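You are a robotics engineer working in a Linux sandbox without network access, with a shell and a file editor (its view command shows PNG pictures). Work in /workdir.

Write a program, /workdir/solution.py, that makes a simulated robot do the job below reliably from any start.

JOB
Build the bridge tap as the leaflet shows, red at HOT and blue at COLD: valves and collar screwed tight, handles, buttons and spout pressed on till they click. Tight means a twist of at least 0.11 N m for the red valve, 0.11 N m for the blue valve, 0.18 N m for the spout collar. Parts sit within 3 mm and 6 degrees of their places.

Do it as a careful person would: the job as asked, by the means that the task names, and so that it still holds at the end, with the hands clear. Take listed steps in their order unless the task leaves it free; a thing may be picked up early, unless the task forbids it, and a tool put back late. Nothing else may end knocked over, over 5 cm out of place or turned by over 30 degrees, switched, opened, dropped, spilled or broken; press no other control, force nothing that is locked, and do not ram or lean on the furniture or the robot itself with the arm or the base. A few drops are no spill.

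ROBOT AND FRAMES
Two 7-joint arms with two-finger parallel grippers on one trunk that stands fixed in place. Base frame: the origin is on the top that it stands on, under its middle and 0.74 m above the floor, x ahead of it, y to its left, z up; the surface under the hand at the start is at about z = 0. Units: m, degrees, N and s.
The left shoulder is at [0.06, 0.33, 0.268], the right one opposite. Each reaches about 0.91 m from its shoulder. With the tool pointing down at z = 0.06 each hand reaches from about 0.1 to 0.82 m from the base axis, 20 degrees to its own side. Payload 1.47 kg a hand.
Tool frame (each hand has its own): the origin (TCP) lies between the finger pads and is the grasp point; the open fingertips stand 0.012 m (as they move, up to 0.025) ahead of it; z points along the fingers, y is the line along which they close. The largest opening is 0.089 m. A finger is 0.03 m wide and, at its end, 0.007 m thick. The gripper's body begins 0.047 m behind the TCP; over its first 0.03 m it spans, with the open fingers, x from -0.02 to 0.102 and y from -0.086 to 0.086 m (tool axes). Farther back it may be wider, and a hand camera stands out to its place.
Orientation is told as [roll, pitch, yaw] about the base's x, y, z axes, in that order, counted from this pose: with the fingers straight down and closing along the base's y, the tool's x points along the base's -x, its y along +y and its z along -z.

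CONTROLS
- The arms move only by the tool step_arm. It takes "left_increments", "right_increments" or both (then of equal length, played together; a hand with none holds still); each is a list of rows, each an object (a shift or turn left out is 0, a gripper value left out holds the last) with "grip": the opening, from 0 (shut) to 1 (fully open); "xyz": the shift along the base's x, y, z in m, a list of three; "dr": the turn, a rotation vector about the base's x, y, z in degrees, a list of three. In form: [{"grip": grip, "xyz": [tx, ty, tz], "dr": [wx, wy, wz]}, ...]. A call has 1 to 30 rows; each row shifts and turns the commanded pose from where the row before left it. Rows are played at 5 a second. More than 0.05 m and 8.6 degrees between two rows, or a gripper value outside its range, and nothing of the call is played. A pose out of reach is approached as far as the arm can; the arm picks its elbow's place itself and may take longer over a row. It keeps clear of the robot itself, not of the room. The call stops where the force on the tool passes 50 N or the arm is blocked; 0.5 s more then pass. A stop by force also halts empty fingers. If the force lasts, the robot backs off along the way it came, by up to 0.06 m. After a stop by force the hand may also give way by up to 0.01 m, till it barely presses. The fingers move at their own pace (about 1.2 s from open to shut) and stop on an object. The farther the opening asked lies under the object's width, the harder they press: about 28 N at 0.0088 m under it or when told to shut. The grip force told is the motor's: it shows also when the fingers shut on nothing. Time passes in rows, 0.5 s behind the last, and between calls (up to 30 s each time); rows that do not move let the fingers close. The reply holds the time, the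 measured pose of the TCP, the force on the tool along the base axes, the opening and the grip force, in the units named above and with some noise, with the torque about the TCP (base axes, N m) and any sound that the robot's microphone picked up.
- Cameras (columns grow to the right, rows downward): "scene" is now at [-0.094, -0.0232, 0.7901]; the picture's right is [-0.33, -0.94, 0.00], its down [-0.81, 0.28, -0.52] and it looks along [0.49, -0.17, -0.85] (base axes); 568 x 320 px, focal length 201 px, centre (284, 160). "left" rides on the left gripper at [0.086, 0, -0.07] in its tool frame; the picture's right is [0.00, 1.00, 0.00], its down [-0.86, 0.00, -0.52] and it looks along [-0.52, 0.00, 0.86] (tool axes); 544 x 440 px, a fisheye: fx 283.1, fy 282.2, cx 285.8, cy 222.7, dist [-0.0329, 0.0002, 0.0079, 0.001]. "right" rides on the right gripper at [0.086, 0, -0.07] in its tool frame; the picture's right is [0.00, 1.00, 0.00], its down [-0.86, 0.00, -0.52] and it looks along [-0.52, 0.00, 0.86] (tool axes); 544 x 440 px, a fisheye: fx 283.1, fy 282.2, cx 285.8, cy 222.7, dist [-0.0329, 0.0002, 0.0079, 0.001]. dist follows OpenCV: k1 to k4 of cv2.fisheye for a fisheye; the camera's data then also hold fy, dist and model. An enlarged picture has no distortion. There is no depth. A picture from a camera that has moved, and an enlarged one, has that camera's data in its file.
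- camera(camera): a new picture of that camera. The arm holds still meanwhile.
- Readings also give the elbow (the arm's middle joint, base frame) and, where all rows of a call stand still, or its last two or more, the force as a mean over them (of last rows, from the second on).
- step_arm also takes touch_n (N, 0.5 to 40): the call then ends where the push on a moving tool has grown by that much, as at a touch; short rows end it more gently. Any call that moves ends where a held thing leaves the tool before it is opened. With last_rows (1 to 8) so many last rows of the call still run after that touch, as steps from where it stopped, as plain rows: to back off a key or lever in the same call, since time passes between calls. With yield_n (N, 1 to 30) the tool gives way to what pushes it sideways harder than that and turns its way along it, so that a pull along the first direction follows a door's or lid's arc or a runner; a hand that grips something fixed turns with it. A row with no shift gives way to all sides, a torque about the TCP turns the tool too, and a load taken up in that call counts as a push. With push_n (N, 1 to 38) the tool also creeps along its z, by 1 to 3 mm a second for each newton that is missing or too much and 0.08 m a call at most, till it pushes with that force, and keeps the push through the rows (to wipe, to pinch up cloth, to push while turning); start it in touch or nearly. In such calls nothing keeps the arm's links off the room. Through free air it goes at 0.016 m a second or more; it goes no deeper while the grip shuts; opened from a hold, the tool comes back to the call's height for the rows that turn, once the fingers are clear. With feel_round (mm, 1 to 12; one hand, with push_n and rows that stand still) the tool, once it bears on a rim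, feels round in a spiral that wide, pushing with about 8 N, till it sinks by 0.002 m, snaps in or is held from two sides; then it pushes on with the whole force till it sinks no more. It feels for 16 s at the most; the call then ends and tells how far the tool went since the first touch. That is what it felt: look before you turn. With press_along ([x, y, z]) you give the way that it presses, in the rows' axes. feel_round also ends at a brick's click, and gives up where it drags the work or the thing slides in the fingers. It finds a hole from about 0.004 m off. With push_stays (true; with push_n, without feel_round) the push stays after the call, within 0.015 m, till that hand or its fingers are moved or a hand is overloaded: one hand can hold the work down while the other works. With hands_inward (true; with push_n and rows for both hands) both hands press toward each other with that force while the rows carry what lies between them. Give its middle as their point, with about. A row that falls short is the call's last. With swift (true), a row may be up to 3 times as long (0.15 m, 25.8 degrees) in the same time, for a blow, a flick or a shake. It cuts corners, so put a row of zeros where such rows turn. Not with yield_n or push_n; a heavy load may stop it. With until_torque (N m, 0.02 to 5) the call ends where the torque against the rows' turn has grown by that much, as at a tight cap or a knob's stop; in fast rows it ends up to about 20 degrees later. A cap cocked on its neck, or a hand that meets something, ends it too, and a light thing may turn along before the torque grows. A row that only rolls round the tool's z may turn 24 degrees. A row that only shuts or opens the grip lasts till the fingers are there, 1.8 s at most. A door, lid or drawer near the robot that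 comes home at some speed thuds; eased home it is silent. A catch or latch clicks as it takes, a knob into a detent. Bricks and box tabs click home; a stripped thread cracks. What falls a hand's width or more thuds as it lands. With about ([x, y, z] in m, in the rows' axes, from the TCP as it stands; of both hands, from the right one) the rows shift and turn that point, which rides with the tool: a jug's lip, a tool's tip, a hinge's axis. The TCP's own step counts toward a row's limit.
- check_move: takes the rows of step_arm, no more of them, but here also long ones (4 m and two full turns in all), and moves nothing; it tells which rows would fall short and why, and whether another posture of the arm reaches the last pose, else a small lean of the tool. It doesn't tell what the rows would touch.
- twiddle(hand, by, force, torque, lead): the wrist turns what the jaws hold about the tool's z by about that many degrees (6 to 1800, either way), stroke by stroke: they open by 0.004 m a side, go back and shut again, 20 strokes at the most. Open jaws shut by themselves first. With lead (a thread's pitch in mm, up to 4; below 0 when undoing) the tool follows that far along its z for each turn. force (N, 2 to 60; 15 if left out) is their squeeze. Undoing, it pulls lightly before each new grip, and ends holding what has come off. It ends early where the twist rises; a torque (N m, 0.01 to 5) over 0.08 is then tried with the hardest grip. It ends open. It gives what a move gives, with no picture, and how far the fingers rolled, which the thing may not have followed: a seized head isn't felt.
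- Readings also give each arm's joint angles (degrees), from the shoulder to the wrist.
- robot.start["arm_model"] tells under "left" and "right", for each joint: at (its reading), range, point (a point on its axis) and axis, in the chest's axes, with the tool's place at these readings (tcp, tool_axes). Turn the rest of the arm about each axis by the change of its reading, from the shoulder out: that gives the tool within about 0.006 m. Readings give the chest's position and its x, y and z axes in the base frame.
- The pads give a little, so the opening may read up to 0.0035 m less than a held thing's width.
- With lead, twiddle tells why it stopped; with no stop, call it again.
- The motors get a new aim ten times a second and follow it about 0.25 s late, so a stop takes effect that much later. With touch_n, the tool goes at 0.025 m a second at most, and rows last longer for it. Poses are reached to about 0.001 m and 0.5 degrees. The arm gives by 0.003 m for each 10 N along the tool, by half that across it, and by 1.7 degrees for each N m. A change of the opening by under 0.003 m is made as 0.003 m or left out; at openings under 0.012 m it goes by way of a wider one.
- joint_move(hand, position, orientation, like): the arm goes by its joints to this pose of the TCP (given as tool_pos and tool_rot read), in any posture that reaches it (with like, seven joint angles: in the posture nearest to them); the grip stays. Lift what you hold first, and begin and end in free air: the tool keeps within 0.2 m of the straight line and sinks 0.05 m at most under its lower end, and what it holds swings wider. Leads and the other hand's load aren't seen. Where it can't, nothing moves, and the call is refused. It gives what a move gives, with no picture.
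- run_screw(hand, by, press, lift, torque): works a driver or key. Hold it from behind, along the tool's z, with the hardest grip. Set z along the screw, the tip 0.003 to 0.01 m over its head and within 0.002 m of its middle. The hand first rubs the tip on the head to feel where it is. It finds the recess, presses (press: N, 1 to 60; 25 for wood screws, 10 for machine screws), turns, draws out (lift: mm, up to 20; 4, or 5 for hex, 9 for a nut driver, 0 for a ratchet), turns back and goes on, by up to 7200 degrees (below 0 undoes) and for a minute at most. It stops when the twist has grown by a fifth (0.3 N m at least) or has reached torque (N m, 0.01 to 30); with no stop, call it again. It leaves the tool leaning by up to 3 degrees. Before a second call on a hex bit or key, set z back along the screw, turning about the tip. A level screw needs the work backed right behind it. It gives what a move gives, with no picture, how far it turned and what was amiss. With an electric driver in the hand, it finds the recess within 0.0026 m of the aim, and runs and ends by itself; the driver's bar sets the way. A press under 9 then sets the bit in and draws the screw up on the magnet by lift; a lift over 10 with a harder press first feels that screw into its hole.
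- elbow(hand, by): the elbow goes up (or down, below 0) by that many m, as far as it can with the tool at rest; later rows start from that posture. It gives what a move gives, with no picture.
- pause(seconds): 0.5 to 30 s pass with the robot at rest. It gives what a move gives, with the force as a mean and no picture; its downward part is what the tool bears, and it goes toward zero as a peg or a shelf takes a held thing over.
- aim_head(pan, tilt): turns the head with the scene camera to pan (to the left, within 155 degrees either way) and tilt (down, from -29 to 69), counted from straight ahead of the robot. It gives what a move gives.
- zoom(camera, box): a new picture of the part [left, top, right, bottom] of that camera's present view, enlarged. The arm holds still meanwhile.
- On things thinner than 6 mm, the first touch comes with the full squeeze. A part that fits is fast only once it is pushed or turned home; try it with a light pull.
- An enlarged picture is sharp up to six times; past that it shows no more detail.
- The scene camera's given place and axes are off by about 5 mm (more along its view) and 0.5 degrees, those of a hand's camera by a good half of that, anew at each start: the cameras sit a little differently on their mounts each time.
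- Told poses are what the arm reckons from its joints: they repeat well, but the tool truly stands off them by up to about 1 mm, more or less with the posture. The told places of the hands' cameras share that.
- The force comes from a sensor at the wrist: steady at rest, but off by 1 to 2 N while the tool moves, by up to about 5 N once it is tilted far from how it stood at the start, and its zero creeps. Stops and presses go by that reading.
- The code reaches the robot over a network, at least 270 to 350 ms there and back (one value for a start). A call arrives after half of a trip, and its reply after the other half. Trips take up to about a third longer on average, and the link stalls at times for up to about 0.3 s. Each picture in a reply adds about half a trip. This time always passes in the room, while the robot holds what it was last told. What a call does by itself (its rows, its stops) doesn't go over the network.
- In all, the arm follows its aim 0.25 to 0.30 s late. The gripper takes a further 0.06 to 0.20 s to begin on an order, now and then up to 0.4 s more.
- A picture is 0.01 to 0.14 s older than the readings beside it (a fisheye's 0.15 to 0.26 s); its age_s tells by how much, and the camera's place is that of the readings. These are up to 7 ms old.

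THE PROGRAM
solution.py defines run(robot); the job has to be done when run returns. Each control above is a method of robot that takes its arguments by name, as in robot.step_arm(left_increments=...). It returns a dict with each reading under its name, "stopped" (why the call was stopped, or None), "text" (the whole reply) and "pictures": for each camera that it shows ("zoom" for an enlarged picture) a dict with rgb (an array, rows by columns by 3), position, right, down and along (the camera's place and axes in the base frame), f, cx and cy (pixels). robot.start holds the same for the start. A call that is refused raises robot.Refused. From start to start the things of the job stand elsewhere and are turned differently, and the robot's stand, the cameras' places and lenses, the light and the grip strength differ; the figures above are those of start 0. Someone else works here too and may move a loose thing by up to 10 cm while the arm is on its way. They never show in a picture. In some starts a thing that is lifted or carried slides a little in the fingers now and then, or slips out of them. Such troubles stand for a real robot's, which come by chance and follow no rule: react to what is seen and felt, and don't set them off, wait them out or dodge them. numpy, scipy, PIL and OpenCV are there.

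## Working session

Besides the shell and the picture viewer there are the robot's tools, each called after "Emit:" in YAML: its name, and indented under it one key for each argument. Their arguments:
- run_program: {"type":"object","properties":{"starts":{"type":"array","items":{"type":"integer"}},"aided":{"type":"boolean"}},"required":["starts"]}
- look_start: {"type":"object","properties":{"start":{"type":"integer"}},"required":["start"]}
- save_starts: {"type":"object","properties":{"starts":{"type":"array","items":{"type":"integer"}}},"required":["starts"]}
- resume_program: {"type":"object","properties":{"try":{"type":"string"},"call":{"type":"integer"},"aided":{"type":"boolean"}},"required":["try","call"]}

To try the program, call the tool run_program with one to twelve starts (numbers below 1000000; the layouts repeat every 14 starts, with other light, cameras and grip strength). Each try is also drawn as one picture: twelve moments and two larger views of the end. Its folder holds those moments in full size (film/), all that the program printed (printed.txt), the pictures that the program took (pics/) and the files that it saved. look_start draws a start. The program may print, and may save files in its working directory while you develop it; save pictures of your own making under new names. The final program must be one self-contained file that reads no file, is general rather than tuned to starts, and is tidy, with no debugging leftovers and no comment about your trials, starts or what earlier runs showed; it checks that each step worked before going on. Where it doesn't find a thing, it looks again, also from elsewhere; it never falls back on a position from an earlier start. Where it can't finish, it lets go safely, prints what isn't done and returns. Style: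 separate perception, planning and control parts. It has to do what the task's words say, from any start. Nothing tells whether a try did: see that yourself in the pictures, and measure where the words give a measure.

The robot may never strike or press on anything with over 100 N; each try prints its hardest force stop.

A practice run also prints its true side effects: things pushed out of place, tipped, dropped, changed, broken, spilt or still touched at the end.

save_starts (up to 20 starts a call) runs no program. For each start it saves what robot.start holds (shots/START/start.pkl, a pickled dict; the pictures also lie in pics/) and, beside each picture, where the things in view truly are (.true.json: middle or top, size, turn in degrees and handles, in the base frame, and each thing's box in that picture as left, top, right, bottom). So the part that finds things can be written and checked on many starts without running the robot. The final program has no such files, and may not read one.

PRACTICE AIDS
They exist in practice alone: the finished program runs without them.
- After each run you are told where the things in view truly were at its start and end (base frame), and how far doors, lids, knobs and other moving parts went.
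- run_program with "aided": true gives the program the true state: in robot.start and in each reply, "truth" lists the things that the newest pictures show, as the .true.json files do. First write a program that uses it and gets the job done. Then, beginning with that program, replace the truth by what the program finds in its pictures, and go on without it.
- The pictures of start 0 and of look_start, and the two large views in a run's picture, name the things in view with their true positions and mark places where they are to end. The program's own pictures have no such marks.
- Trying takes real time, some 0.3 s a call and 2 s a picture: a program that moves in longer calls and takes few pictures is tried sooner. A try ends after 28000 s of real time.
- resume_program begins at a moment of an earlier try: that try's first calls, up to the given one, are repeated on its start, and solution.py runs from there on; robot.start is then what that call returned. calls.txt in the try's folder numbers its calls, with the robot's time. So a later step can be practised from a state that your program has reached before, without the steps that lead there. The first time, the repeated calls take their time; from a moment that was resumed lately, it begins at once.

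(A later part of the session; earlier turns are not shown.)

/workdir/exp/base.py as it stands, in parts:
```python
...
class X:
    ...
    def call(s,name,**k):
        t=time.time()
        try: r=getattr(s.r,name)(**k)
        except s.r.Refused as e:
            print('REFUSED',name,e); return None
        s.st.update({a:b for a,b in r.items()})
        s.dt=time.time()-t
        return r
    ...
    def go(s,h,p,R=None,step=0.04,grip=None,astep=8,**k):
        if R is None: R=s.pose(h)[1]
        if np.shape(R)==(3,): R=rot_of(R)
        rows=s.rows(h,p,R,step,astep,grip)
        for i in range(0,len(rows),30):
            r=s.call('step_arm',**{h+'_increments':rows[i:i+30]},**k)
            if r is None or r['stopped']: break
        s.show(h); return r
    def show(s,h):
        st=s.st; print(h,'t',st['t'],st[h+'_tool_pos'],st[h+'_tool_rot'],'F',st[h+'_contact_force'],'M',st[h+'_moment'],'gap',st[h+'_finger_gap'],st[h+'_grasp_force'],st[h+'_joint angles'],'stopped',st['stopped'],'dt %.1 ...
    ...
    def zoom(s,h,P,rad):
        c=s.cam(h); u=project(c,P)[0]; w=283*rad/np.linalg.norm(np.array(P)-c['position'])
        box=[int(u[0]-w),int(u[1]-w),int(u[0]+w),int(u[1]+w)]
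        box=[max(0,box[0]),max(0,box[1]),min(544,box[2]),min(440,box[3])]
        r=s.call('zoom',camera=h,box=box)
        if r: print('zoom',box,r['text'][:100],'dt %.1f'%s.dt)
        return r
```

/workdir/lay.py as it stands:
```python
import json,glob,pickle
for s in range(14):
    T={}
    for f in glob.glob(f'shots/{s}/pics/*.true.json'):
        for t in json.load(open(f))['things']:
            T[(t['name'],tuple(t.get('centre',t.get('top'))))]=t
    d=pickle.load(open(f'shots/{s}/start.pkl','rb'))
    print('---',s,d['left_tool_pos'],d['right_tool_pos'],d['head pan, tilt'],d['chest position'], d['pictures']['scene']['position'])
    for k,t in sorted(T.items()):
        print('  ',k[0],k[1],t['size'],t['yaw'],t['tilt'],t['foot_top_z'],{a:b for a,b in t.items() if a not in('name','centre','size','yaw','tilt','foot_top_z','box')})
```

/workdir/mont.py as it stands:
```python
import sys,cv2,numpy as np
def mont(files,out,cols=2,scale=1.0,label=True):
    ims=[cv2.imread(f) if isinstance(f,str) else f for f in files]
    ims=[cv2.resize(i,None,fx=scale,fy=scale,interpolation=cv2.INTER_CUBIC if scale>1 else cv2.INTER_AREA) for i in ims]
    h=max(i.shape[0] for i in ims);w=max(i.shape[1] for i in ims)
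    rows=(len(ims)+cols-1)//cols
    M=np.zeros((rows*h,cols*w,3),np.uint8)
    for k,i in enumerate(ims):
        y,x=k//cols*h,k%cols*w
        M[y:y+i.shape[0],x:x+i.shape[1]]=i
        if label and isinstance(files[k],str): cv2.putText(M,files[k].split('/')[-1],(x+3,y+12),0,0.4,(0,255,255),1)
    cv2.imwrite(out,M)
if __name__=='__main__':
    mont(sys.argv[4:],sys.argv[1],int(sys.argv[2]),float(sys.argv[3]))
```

View /workdir/m.png

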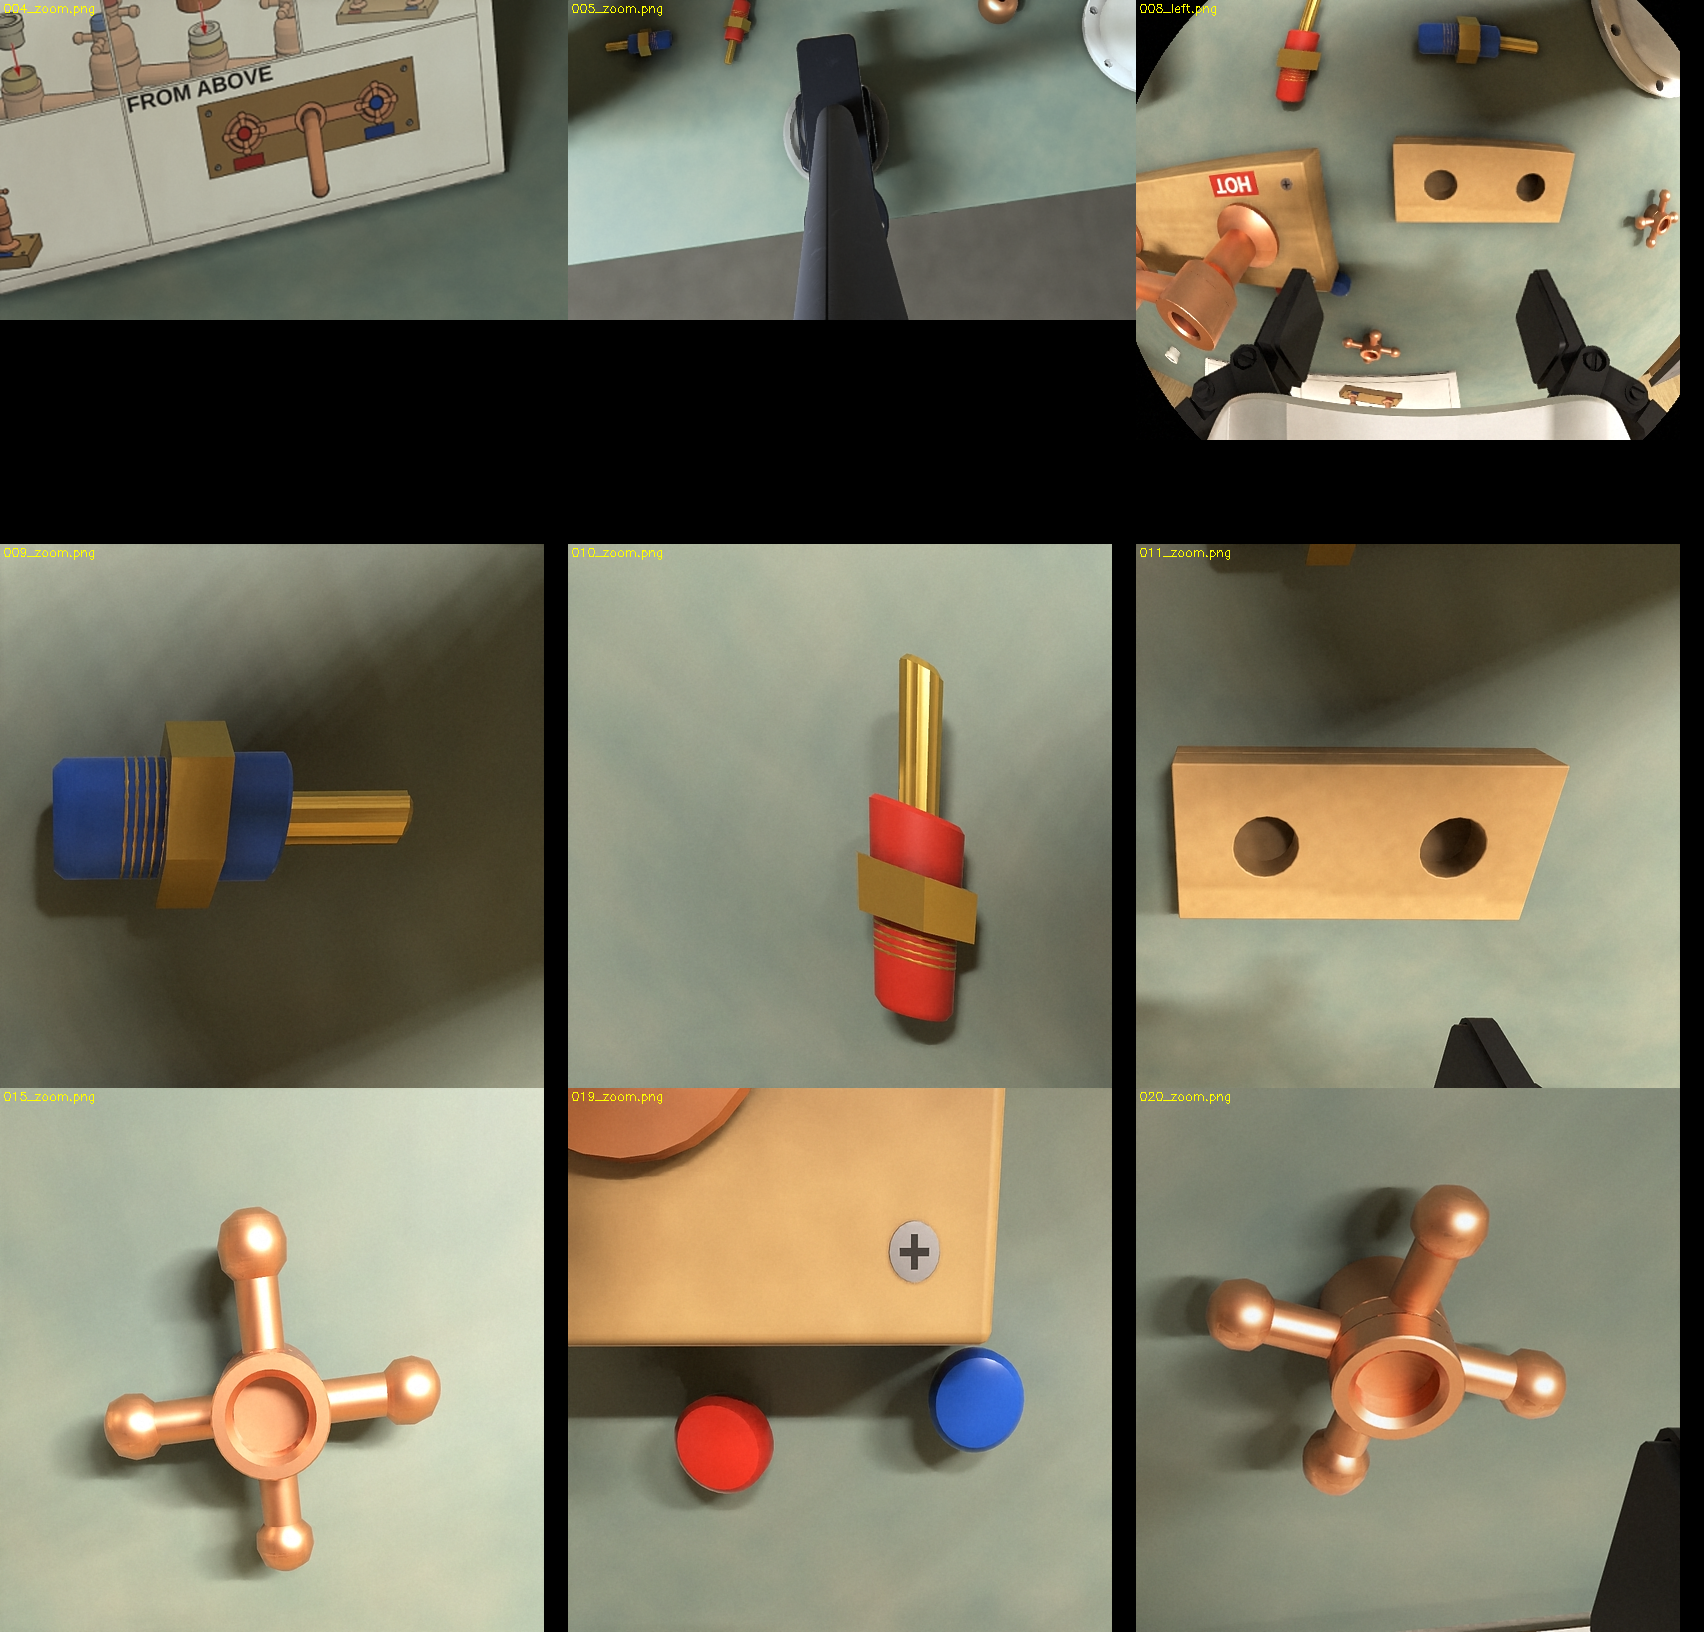

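View /workdir/m2.png

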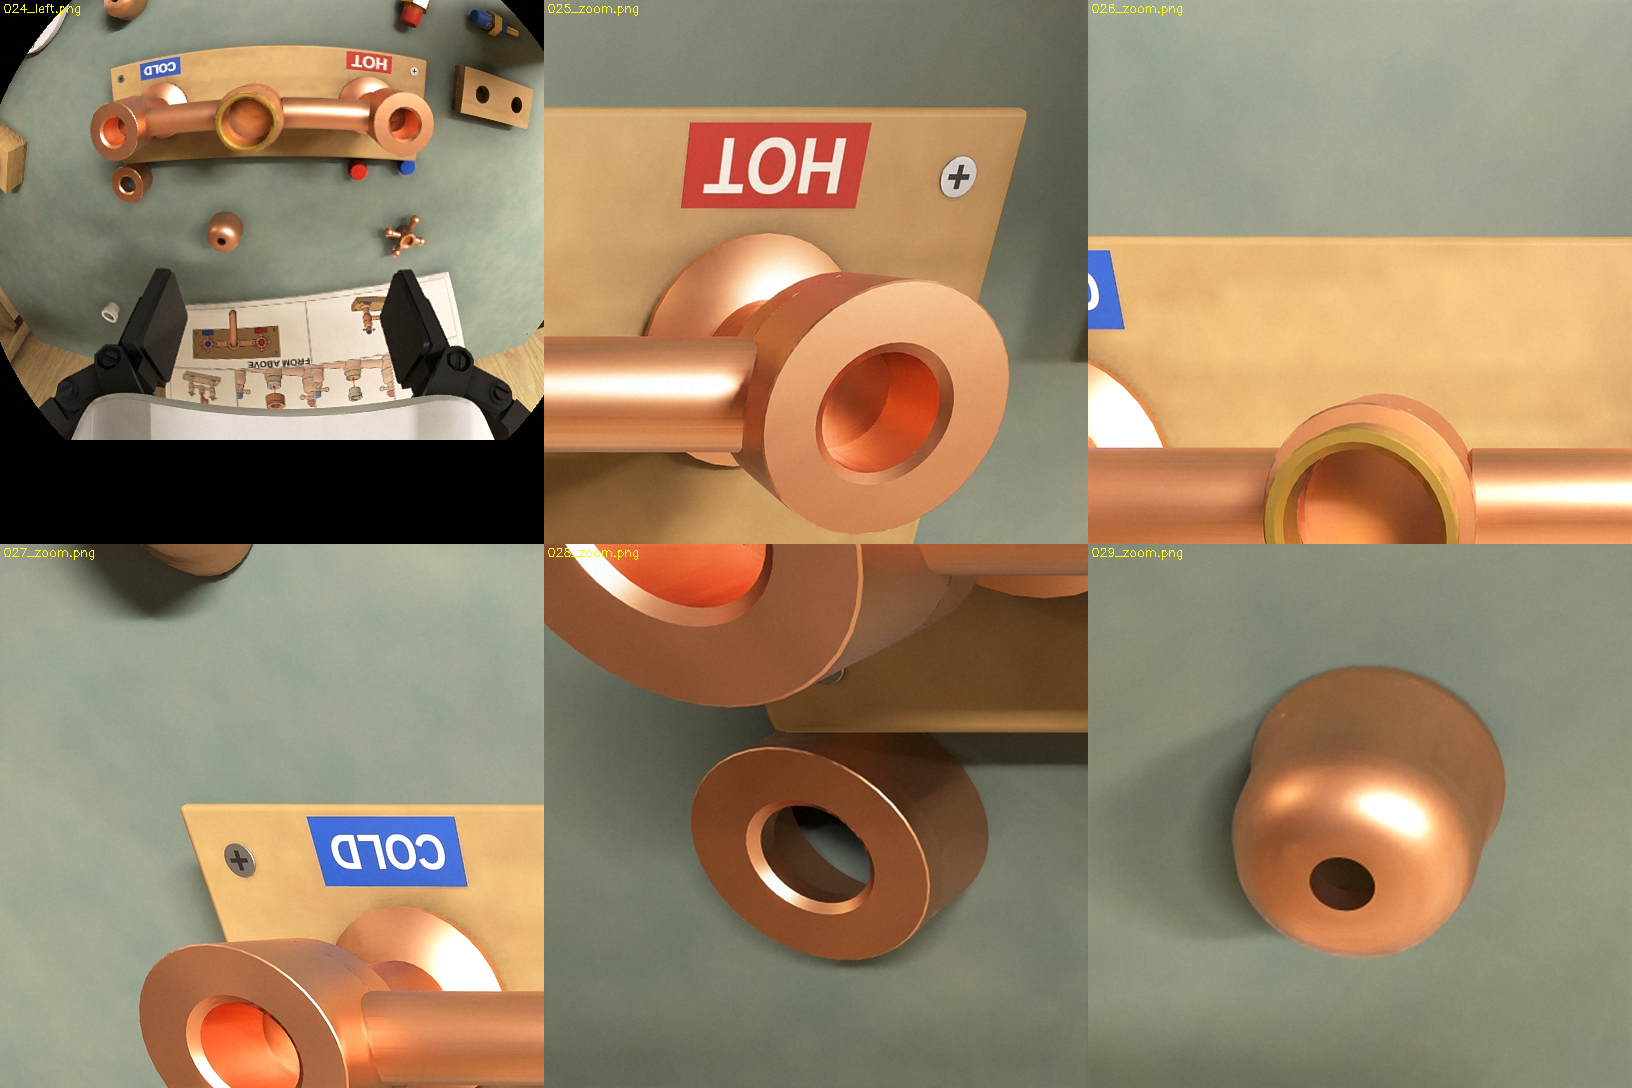

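```bash
cd /workdir
cat > exp/e2.py <<'E'
def run(robot):
    x=X(robot); log=[]
    def shot(h,tag,box):
        r=x.call('zoom',camera=h,box=box) if box else x.call('camera',camera=h)
        log.append(dict(tag=tag,hand=h,pic=list(r['pictures'].values())[0],st={k:v for k,v in x.st.items() if k!='pictures'}))
    def shotat(h,tag,P,rad):
        r=x.zoom(h,P,rad)
        if r: log.append(dict(tag=tag,hand=h,pic=list(r['pictures'].values())[0],st={k:v for k,v in x.st.items() if k!='pictures'}))
    x.go('right',[0.35,-0.5,0.33],[0,0,0])
    x.go('left',[0.33,0.3,0.15],[0,0,0])
    for g in (1,0.75,0.5,0.35,0.2,0.0):
        x.call('step_arm',left_increments=[{'grip':g}]); x.call('pause',seconds=0.7); x.show('left')
        shot('left','finger%g'%g,[90,200,480,440])
        w=g*110
        shot('left','fingerL%g'%g,[int(285-w-100),235,int(285-w+50),385])
        shot('left','fingerR%g'%g,[int(285+w-50),235,int(285+w+100),385])
    x.call('step_arm',left_increments=[{'grip':1}])
    x.go('left',[0.33,0.2,0.3],[0,0,0])
    for p,rpy in [([0.3,-0.03,0.22],[0,0,0]),([0.28,-0.03,0.22],[0,0,40]),([0.22,0.03,0.22],[0,0,90]),([0.15,0.0,0.22],[0,0,140]),([0.13,-0.03,0.28],[0,0,180]),([0.22,0.03,0.3],[0,0,90]),([0.3,-0.03,0.33],[0,0,0]),([0.28,0.05,0.25],[-25,0,0]),([0.28,-0.13,0.25],[20,0,0]),([0.3,-0.03,0.25],[0,25,0]),([0.22,-0.03,0.25],[0,-20,0])]:
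        x.go('left',p,rpy); x.call('pause',seconds=0.5)
        shotat('left','tap',[0.225,-0.035,0.05],0.12)
        shotat('left','hot',[0.225,0.045,0.06],0.06)
        shotat('left','mid',[0.225,-0.035,0.1],0.04)
        shotat('left','cold',[0.225,-0.115,0.06],0.06)
        shot('left','wide',None)
    pickle.dump(log,open('log.pkl','wb'))
E
cat exp/base.py exp/e2.py > solution.py
```

```text
(no output)
```

Emit:
run_program:
  starts: [1]

```text
start 1: the program ran to its end; ended at 107 s after 111 calls; force stops 0; side effects: none; picture: runs/005_start1/film.png
truly, at the start (base frame, m): valve shroud middle [0.108, -0.185, 0.016], turned 39.0 degrees; valve shroud middle [0.371, -0.097, 0.016], turned 42.0 degrees; nylon bush middle [0.535, -0.325, 0.013], turned 41.0 degrees; red valve middle [0.113, 0.092, 0.012], turned -107.0 degrees; cross handle middle [0.226, 0.371, 0.011], turned -83.0 degrees; red index button middle [0.299, 0.042, 0.008], turned -1.0 degrees; blue valve middle [0.115, 0.192, 0.012], turned -179.0 degrees; cross handle middle [0.379, 0.111, 0.011], turned 74.0 degrees; blue index button middle [0.291, 0.095, 0.008], turned -177.0 degrees; spout collar middle [0.305, -0.199, 0.013], turned 147.0 degrees; swan neck spout middle [0.219, -0.471, 0.092], turned -35.0 degrees; leaflet middle [0.573, 0.011, 0.133], turned -81.0 degrees; spout block middle [0.231, -0.453, 0.02], turned -35.0 degrees; valve block middle [0.2, 0.2, 0.01], turned -90.0 degrees
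truly, at the end (base frame, m): valve shroud middle [0.108, -0.185, 0.016], turned 39.0 degrees; valve shroud middle [0.371, -0.097, 0.016], turned 42.0 degrees; nylon bush middle [0.535, -0.325, 0.013], turned 41.0 degrees; red valve middle [0.113, 0.092, 0.012], turned -107.0 degrees; cross handle middle [0.226, 0.371, 0.011], turned -83.0 degrees; red index button middle [0.299, 0.042, 0.008], turned -1.0 degrees; blue valve middle [0.115, 0.192, 0.012], turned -179.0 degrees; cross handle middle [0.379, 0.111, 0.011], turned 74.0 degrees; blue index button middle [0.291, 0.095, 0.008], turned -177.0 degrees; spout collar middle [0.305, -0.199, 0.013], turned 147.0 degrees; swan neck spout middle [0.219, -0.471, 0.092], turned -35.0 degrees; valve block middle [0.2, 0.2, 0.01], turned -90.0 degrees; spout block middle [0.231, -0.453, 0.02], turned -35.0 degrees; leaflet middle [0.573, 0.011, 0.133], turned -81.0 degrees
3.75 times; it has an f, cx and cy of its own dt 0.8
left t 78.6 [0.2999, -0.0304, 0.3296] [0.2, 0.0, -0.2] F [-0.1, 0.4, 0.2] M [-0.05, -0.01, 0.0] gap 0.0888 0.1 [57.0, -8.9, -0.6, 109.8, -0.1, 79.2, -123.7] stopped None dt 1.6
zoom [184, 0, 378, 176] 2.00 times; it has an f, cx and cy of its own dt 0.7
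zoom [300, 33, 397, 131] 3.57 times; it has an f, cx and cy of its own dt 0.8
zoom [242, 43, 318, 118] 5.19 times; it has an f, cx and cy of its own dt 0.7
zoom [165, 34, 262, 131] 3.53 times; it has an f, cx and cy of its own dt 0.7
left t 84.4 [0.2801, 0.0497, 0.2496] [-25.2, -0.1, -0.2] F [0.1, 0.1, 0.0] M [-0.02, -0.01, -0.01] gap 0.0888 0.1 [58.0, -38.1, -13.8, 152.9, 12.2, 46.7, -141.6] stopped None dt 0.8
zoom [175, 0, 410, 217] 1.60 times; it has an f, cx and cy of its own dt 0.7
zoom [305, 43, 437, 174] 2.77 times; it has an f, cx and cy of its own dt 0.7
zoom [223, 59, 315, 152] 4.55 times; it has an f, cx and cy of its own dt 0.7
zoom [169, 47, 275, 153] 3.56 times; it has an f, cx and cy of its own dt 0.7
left t 90.8 [0.28, -0.13, 0.2497] [19.9, -0.1, 0.1] F [-0.1, 0.3, 0.8] M [-0.08, -0.03, -0.01] gap 0.0888 0.2 [64.0, 23.3, 5.3, 81.2, -9.1, 94.2, -109.8] stopped None dt 1.1
zoom [191, 0, 423, 216] 1.61 times; it has an f, cx and cy of its own dt 0.6
zoom [324, 50, 429, 155] 3.42 times; it has an f, cx and cy of its own dt 0.7
zoom [285, 60, 376, 152] 4.43 times; it has an f, cx and cy of its own dt 0.7
zoom [164, 40, 294, 170] 2.94 times; it has an f, cx and cy of its own dt 0.7
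left t 96.6 [0.3, -0.0301, 0.2505] [-0.2, 24.9, -0.1] F [0.5, -0.3, 0.3] M [0.04, 0.02, -0.05] gap 0.0888 0.1 [45.4, 5.2, 1.1, 106.9, 17.8, 85.7, -137.6] stopped None dt 0.9
zoom [168, 54, 394, 279] 1.93 times; it has an f, cx and cy of its own dt 0.7
zoom [301, 110, 414, 223] 4.07 times; it has an f, cx and cy of its own dt 0.7
zoom [235, 116, 325, 207] 5.51 times; it has an f, cx and cy of its own dt 0.7
zoom [149, 111, 261, 223] 4.01 times; it has an f, cx and cy of its own dt 0.7
left t 102.8 [0.2205, -0.0298, 0.2495] [-0.3, -20.0, 0.2] F [0.1, 0.3, -0.4] M [-0.03, 0.0, -0.03] gap 0.0888 0.1 [55.4, -21.0, 18.3, 136.5, -14.7, 58.1, -99.7] stopped None dt 1.1
zoom [151, 0, 411, 224] 1.41 times; it has an f, cx and cy of its own dt 0.7
zoom [306, 38, 435, 168] 2.73 times; it has an f, cx and cy of its own dt 0.7
zoom [227, 69, 332, 173] 4.31 times; it has an f, cx and cy of its own dt 0.7
zoom [128, 39, 256, 167] 2.71 times; it has an f, cx and cy of its own dt 0.8
```

```bash
cd /workdir; grep -E "^left|REF" runs/005_start1/printed.txt | cut -c1-170 | sed -n '2,14p'; python3 - <<'E'
import pickle,cv2,numpy as np
from mont import mont
L=pickle.load(open('runs/005_start1/log.pkl','rb'))
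d={l['tag']:l for l in L}
def im(t,g=0.55): return (255*(d[t]['pic']['rgb'][...,::-1]/255.)**g).astype(np.uint8)
mont([im(t) for t in ('finger1','fingerL1','fingerR1','finger0.35','fingerL0.35','finger0')],'m.png',3)
E
```

```text
left t 7.1 [0.3296, 0.2996, 0.1505] [0.0, 0.0, 0.1] F [0.0, 0.2, 0.2] M [-0.02, 0.0, 0.0] gap 0.0888 0.1 [33.1, -39.1, -27.1, 160.9, -20.2, 56.6, -157.1] stopped None dt 
left t 11.8 [0.3296, 0.2996, 0.1505] [0.0, 0.0, 0.1] F [0.0, 0.2, 0.2] M [-0.03, 0.0, -0.01] gap 0.0668 0.0 [33.1, -39.1, -27.1, 160.9, -20.2, 56.6, -157.1] stopped None 
left t 16.6 [0.3296, 0.2996, 0.1505] [0.0, 0.0, 0.1] F [-0.1, 0.1, 0.2] M [-0.02, -0.02, 0.0] gap 0.0447 0.1 [33.1, -39.1, -27.1, 160.9, -20.2, 56.6, -157.1] stopped None
left t 21.1 [0.3296, 0.2995, 0.1504] [0.0, 0.0, 0.0] F [-0.2, 0.2, 0.3] M [-0.03, -0.03, 0.0] gap 0.0309 0.0 [33.1, -39.1, -27.1, 160.9, -20.2, 56.6, -157.1] stopped None
left t 25.8 [0.3296, 0.2996, 0.1504] [0.0, 0.0, 0.0] F [0.0, 0.2, 0.1] M [-0.03, -0.01, 0.0] gap 0.0181 0.0 [33.1, -39.1, -27.1, 160.9, -20.2, 56.6, -157.1] stopped None 
left t 30.5 [0.3296, 0.2995, 0.1504] [0.0, 0.0, 0.0] F [-0.1, 0.2, 0.2] M [-0.02, -0.02, 0.0] gap 0.0 22.5 [33.1, -39.1, -27.1, 161.0, -20.2, 56.6, -157.1] stopped None d
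left t 36.5 [0.3304, 0.2001, 0.2995] [0.0, 0.0, 0.0] F [0.0, 0.1, 0.2] M [-0.02, 0.0, 0.0] gap 0.0888 0.1 [43.0, -36.6, -12.9, 136.5, -7.9, 79.4, -146.0] stopped None dt 
left t 39.0 [0.3005, -0.0296, 0.2195] [0.1, 0.0, 0.0] F [-0.3, 0.1, 0.0] M [-0.01, -0.05, 0.0] gap 0.0888 0.0 [53.2, -6.3, 3.0, 125.4, 0.3, 61.0, -124.0] stopped None dt 
left t 44.9 [0.2798, -0.0297, 0.22] [0.0, 0.0, 40.1] F [0.1, 0.3, -0.1] M [-0.04, 0.02, 0.01] gap 0.0888 0.0 [51.3, -8.6, 7.0, 127.6, 1.1, 60.9, -82.3] stopped None dt 1.
left t 51.4 [0.2191, 0.0305, 0.2187] [-0.1, -0.1, 90.1] F [-0.1, 0.4, 0.0] M [-0.05, -0.01, 0.01] gap 0.0888 0.0 [46.9, -25.7, 13.8, 142.5, 6.5, 62.8, -33.6] stopped None
left t 57.8 [0.1509, 0.0004, 0.2203] [0.0, 0.4, 140.0] F [0.1, 0.4, 0.2] M [-0.05, 0.01, 0.0] gap 0.0888 0.1 [43.1, -28.3, 28.2, 141.9, 14.3, 63.9, 22.1] stopped None dt 
left t 63.9 [0.1299, -0.0304, 0.2804] [-0.1, 0.1, -179.5] F [0.1, 0.1, -0.1] M [-0.02, 0.01, 0.0] gap 0.0888 0.0 [34.2, -28.0, 37.2, 128.9, 16.9, 74.7, 63.9] stopped None
left t 71.2 [0.2196, 0.0302, 0.3004] [-0.1, -0.1, 89.9] F [0.2, -0.2, 0.2] M [0.03, 0.02, 0.0] gap 0.0888 0.0 [48.2, -27.9, 11.1, 130.8, 5.2, 76.7, -33.3] stopped None dt
```

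View /workdir/m.png

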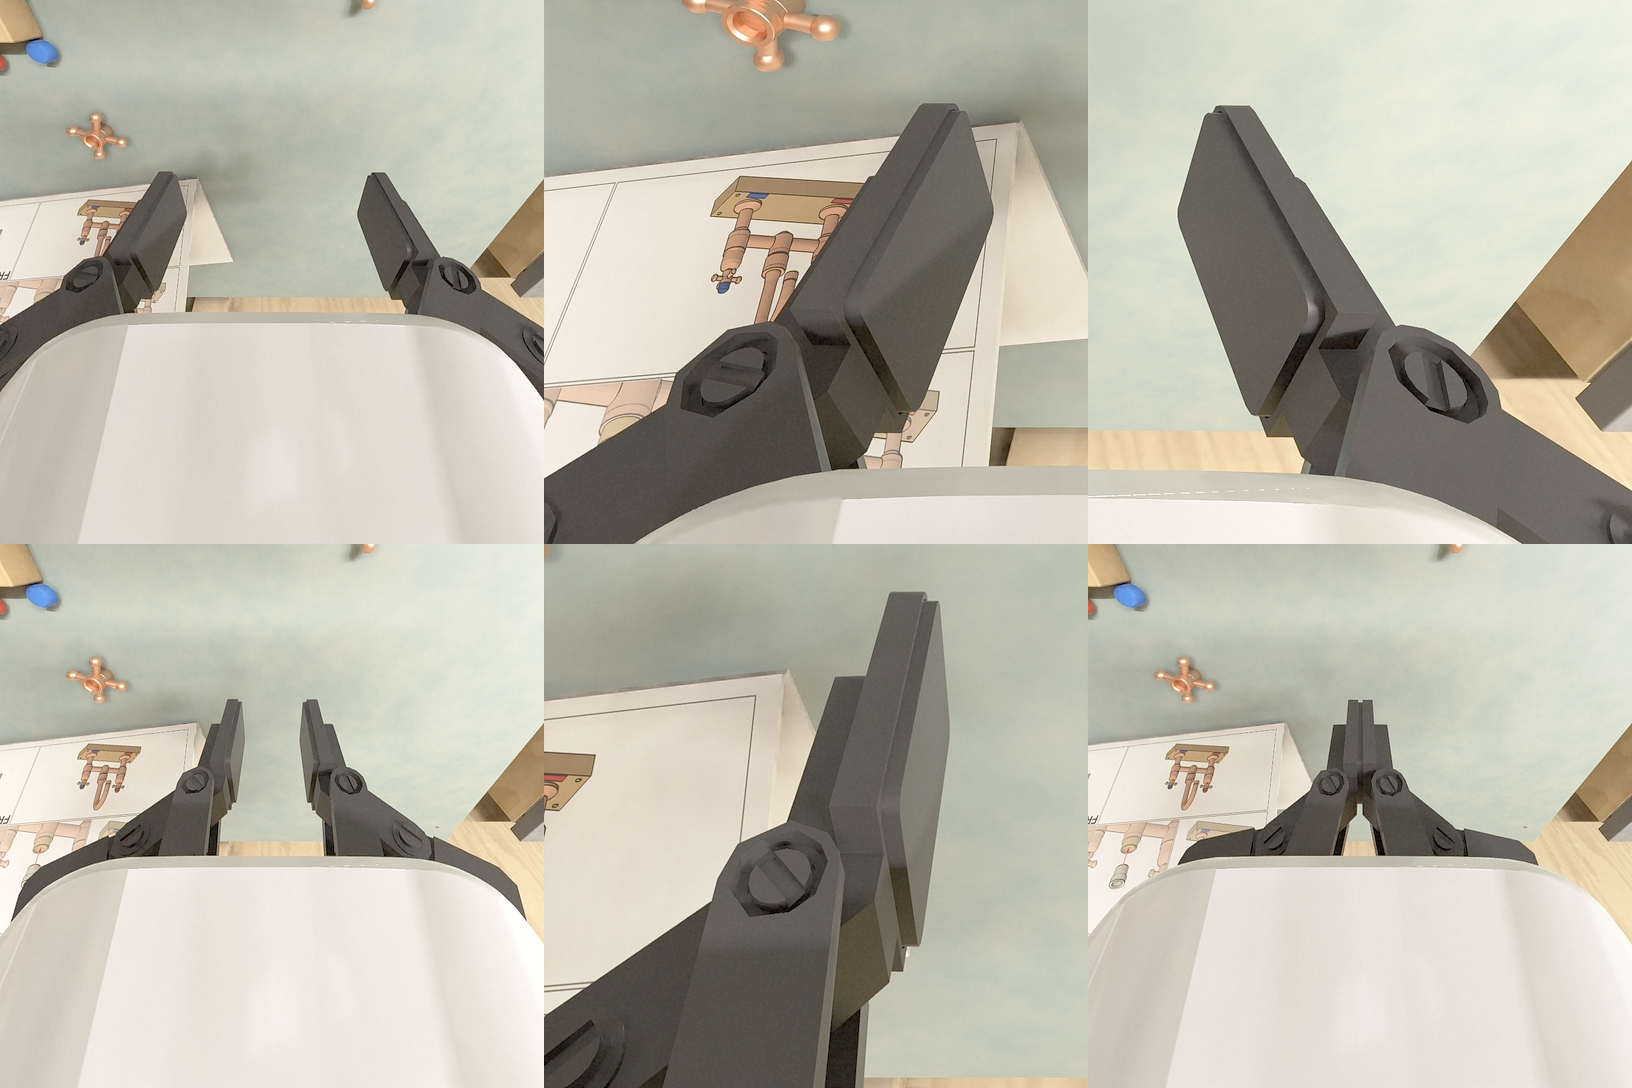

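```bash
cd /workdir; python3 - <<'E'
import pickle,cv2,numpy as np
from mont import mont
L=pickle.load(open('runs/005_start1/log.pkl','rb'))
T=[l for l in L if l['tag']=='tap']
print(len(T))
mont([T[i]['pic']['rgb'][...,::-1].copy() for i in (0,2,4,7,9,10)],'m.png',3)
E
```

```text
11
```

View /workdir/m.png

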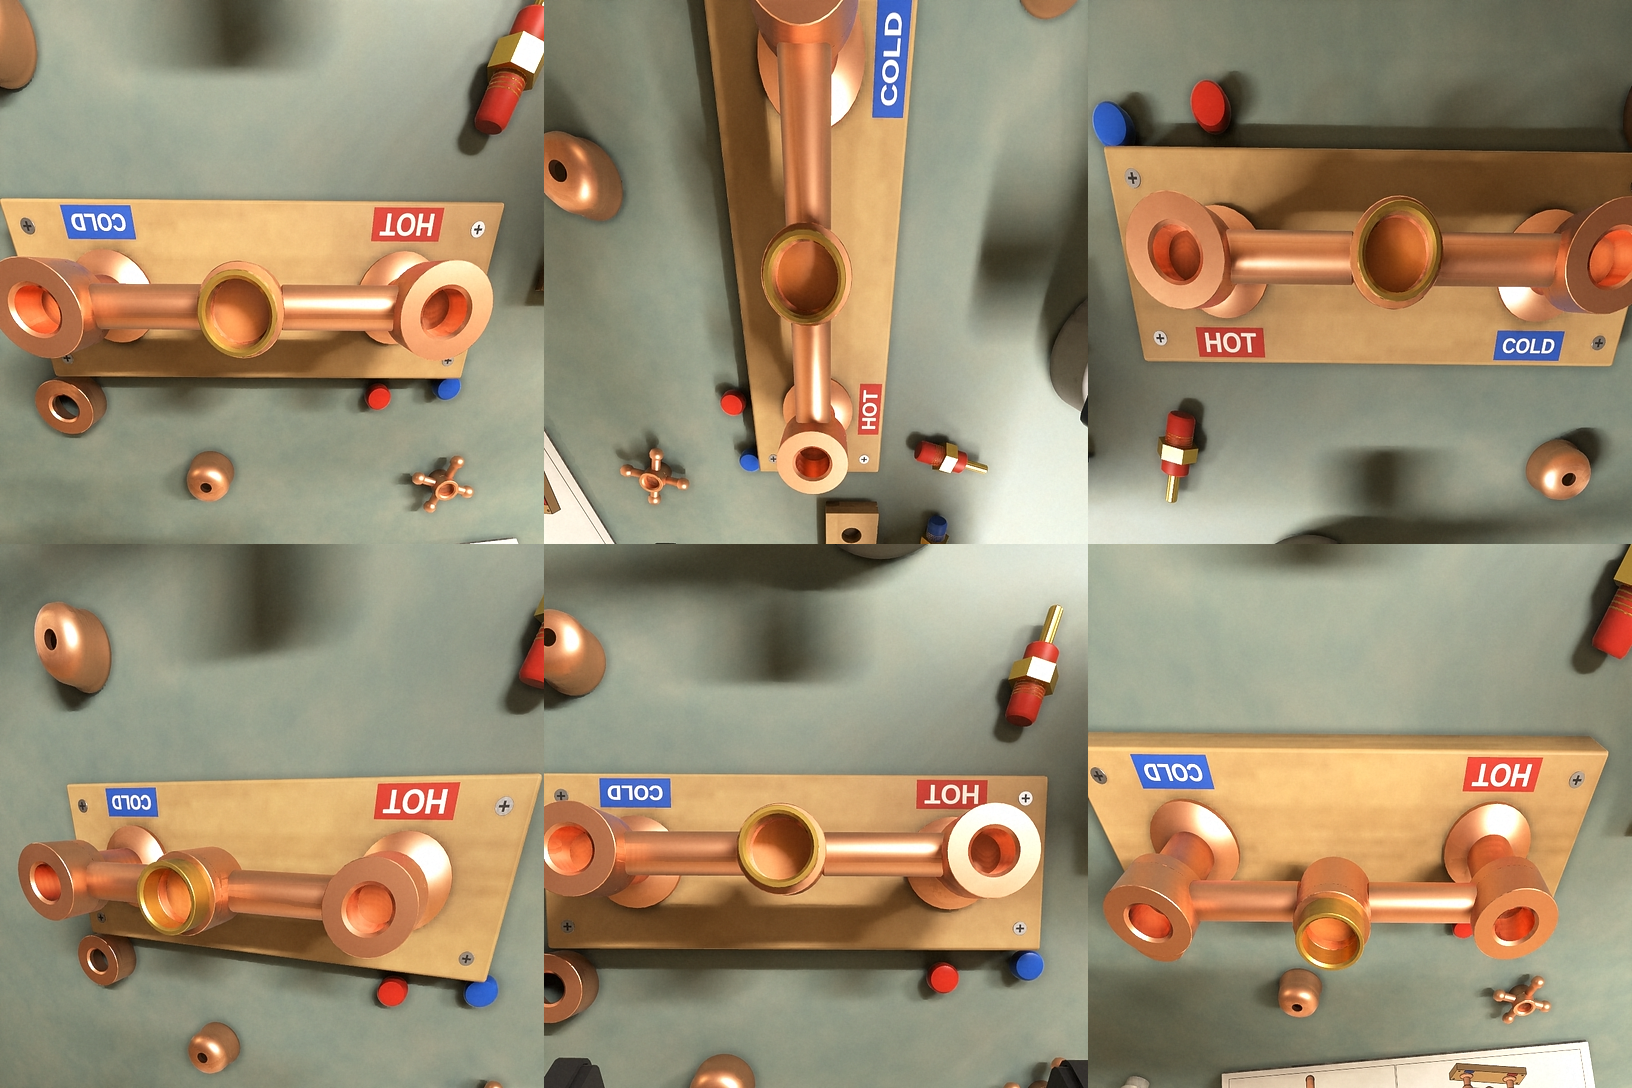

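```bash
cd /workdir; python3 - <<'E'
import pickle,numpy as np
L=pickle.load(open('runs/005_start1/log.pkl','rb'))
T=[l['pic'] for l in L if l['tag']=='tap']
def ray(p,u,v):
    d=p['right']*(u-p['cx'])/p['f']+p['down']*(v-p['cy'])/p['f']+p['along']; return d/np.linalg.norm(d)
def tri(obs):
    A=np.zeros((3,3));b=np.zeros(3)
    for i,u,v in obs:
        d=ray(T[i],u,v);M=np.eye(3)-np.outer(d,d);A+=M;b+=M@T[i]['position']
    return np.linalg.solve(A,b).round(4)
print('hot',tri([(0,445,307),(2,268,463),(4,87,252),(7,370,366),(10,427,378)]))
print('mid',tri([(0,238,313),(2,261,277),(4,309,248),(7,168,353),(10,243,396)]))
print('cold',tri([(0,35,305),(7,45,336),(10,60,373)]))
print('screw hot front',tri([(0,477,229),(2,320,460),(4,72,337),(7,504,261)]))
print('screw hot back',tri([(0,447,361),(2,229,458),(4,44,177),(7,466,414)]))
print('screw cold front',tri([(0,27,226),(4,510,343),(7,82,262)]))
print('corner hot front',tri([(0,503,203),(2,336,471),(4,56,360),(7,543,228)]))
print('corner hot back',tri([(0,461,379),(2,216,471),(4,16,147),(7,487,437)]))
print('corner cold front',tri([(0,1,199),(4,525,365),(7,67,241)]))
print('label hot',tri([(0,374,208),(4,110,356),(7,378,241)]),tri([(0,444,208),(4,110,356),(7,460,238)]),tri([(0,371,241),(4,175,328),(7,374,275)]))
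print('label cold',tri([(0,61,205),(4,473,361),(7,105,244)]),tri([(0,136,239),(4,407,331),(7,158,273)]))
E
```

```text
hot [0.2301 0.04   0.1113]
mid [ 0.2299 -0.0508  0.1263]
cold [ 0.2265 -0.1413  0.1133]
screw hot front [0.1936 0.0817 0.0302]
screw hot back [0.2683 0.0813 0.0286]
screw cold front [ 0.1919 -0.1807  0.0332]
corner hot front [0.1804 0.0949 0.0265]
corner hot back [0.281  0.0951 0.0257]
corner cold front [ 0.1793 -0.1945  0.0289]
label hot [0.1884 0.0281 0.0864] [0.1836 0.0598 0.0317] [0.1991 0.0197 0.0303]
label cold [ 0.1817 -0.1614  0.0291] [ 0.1982 -0.1182  0.034 ]
```

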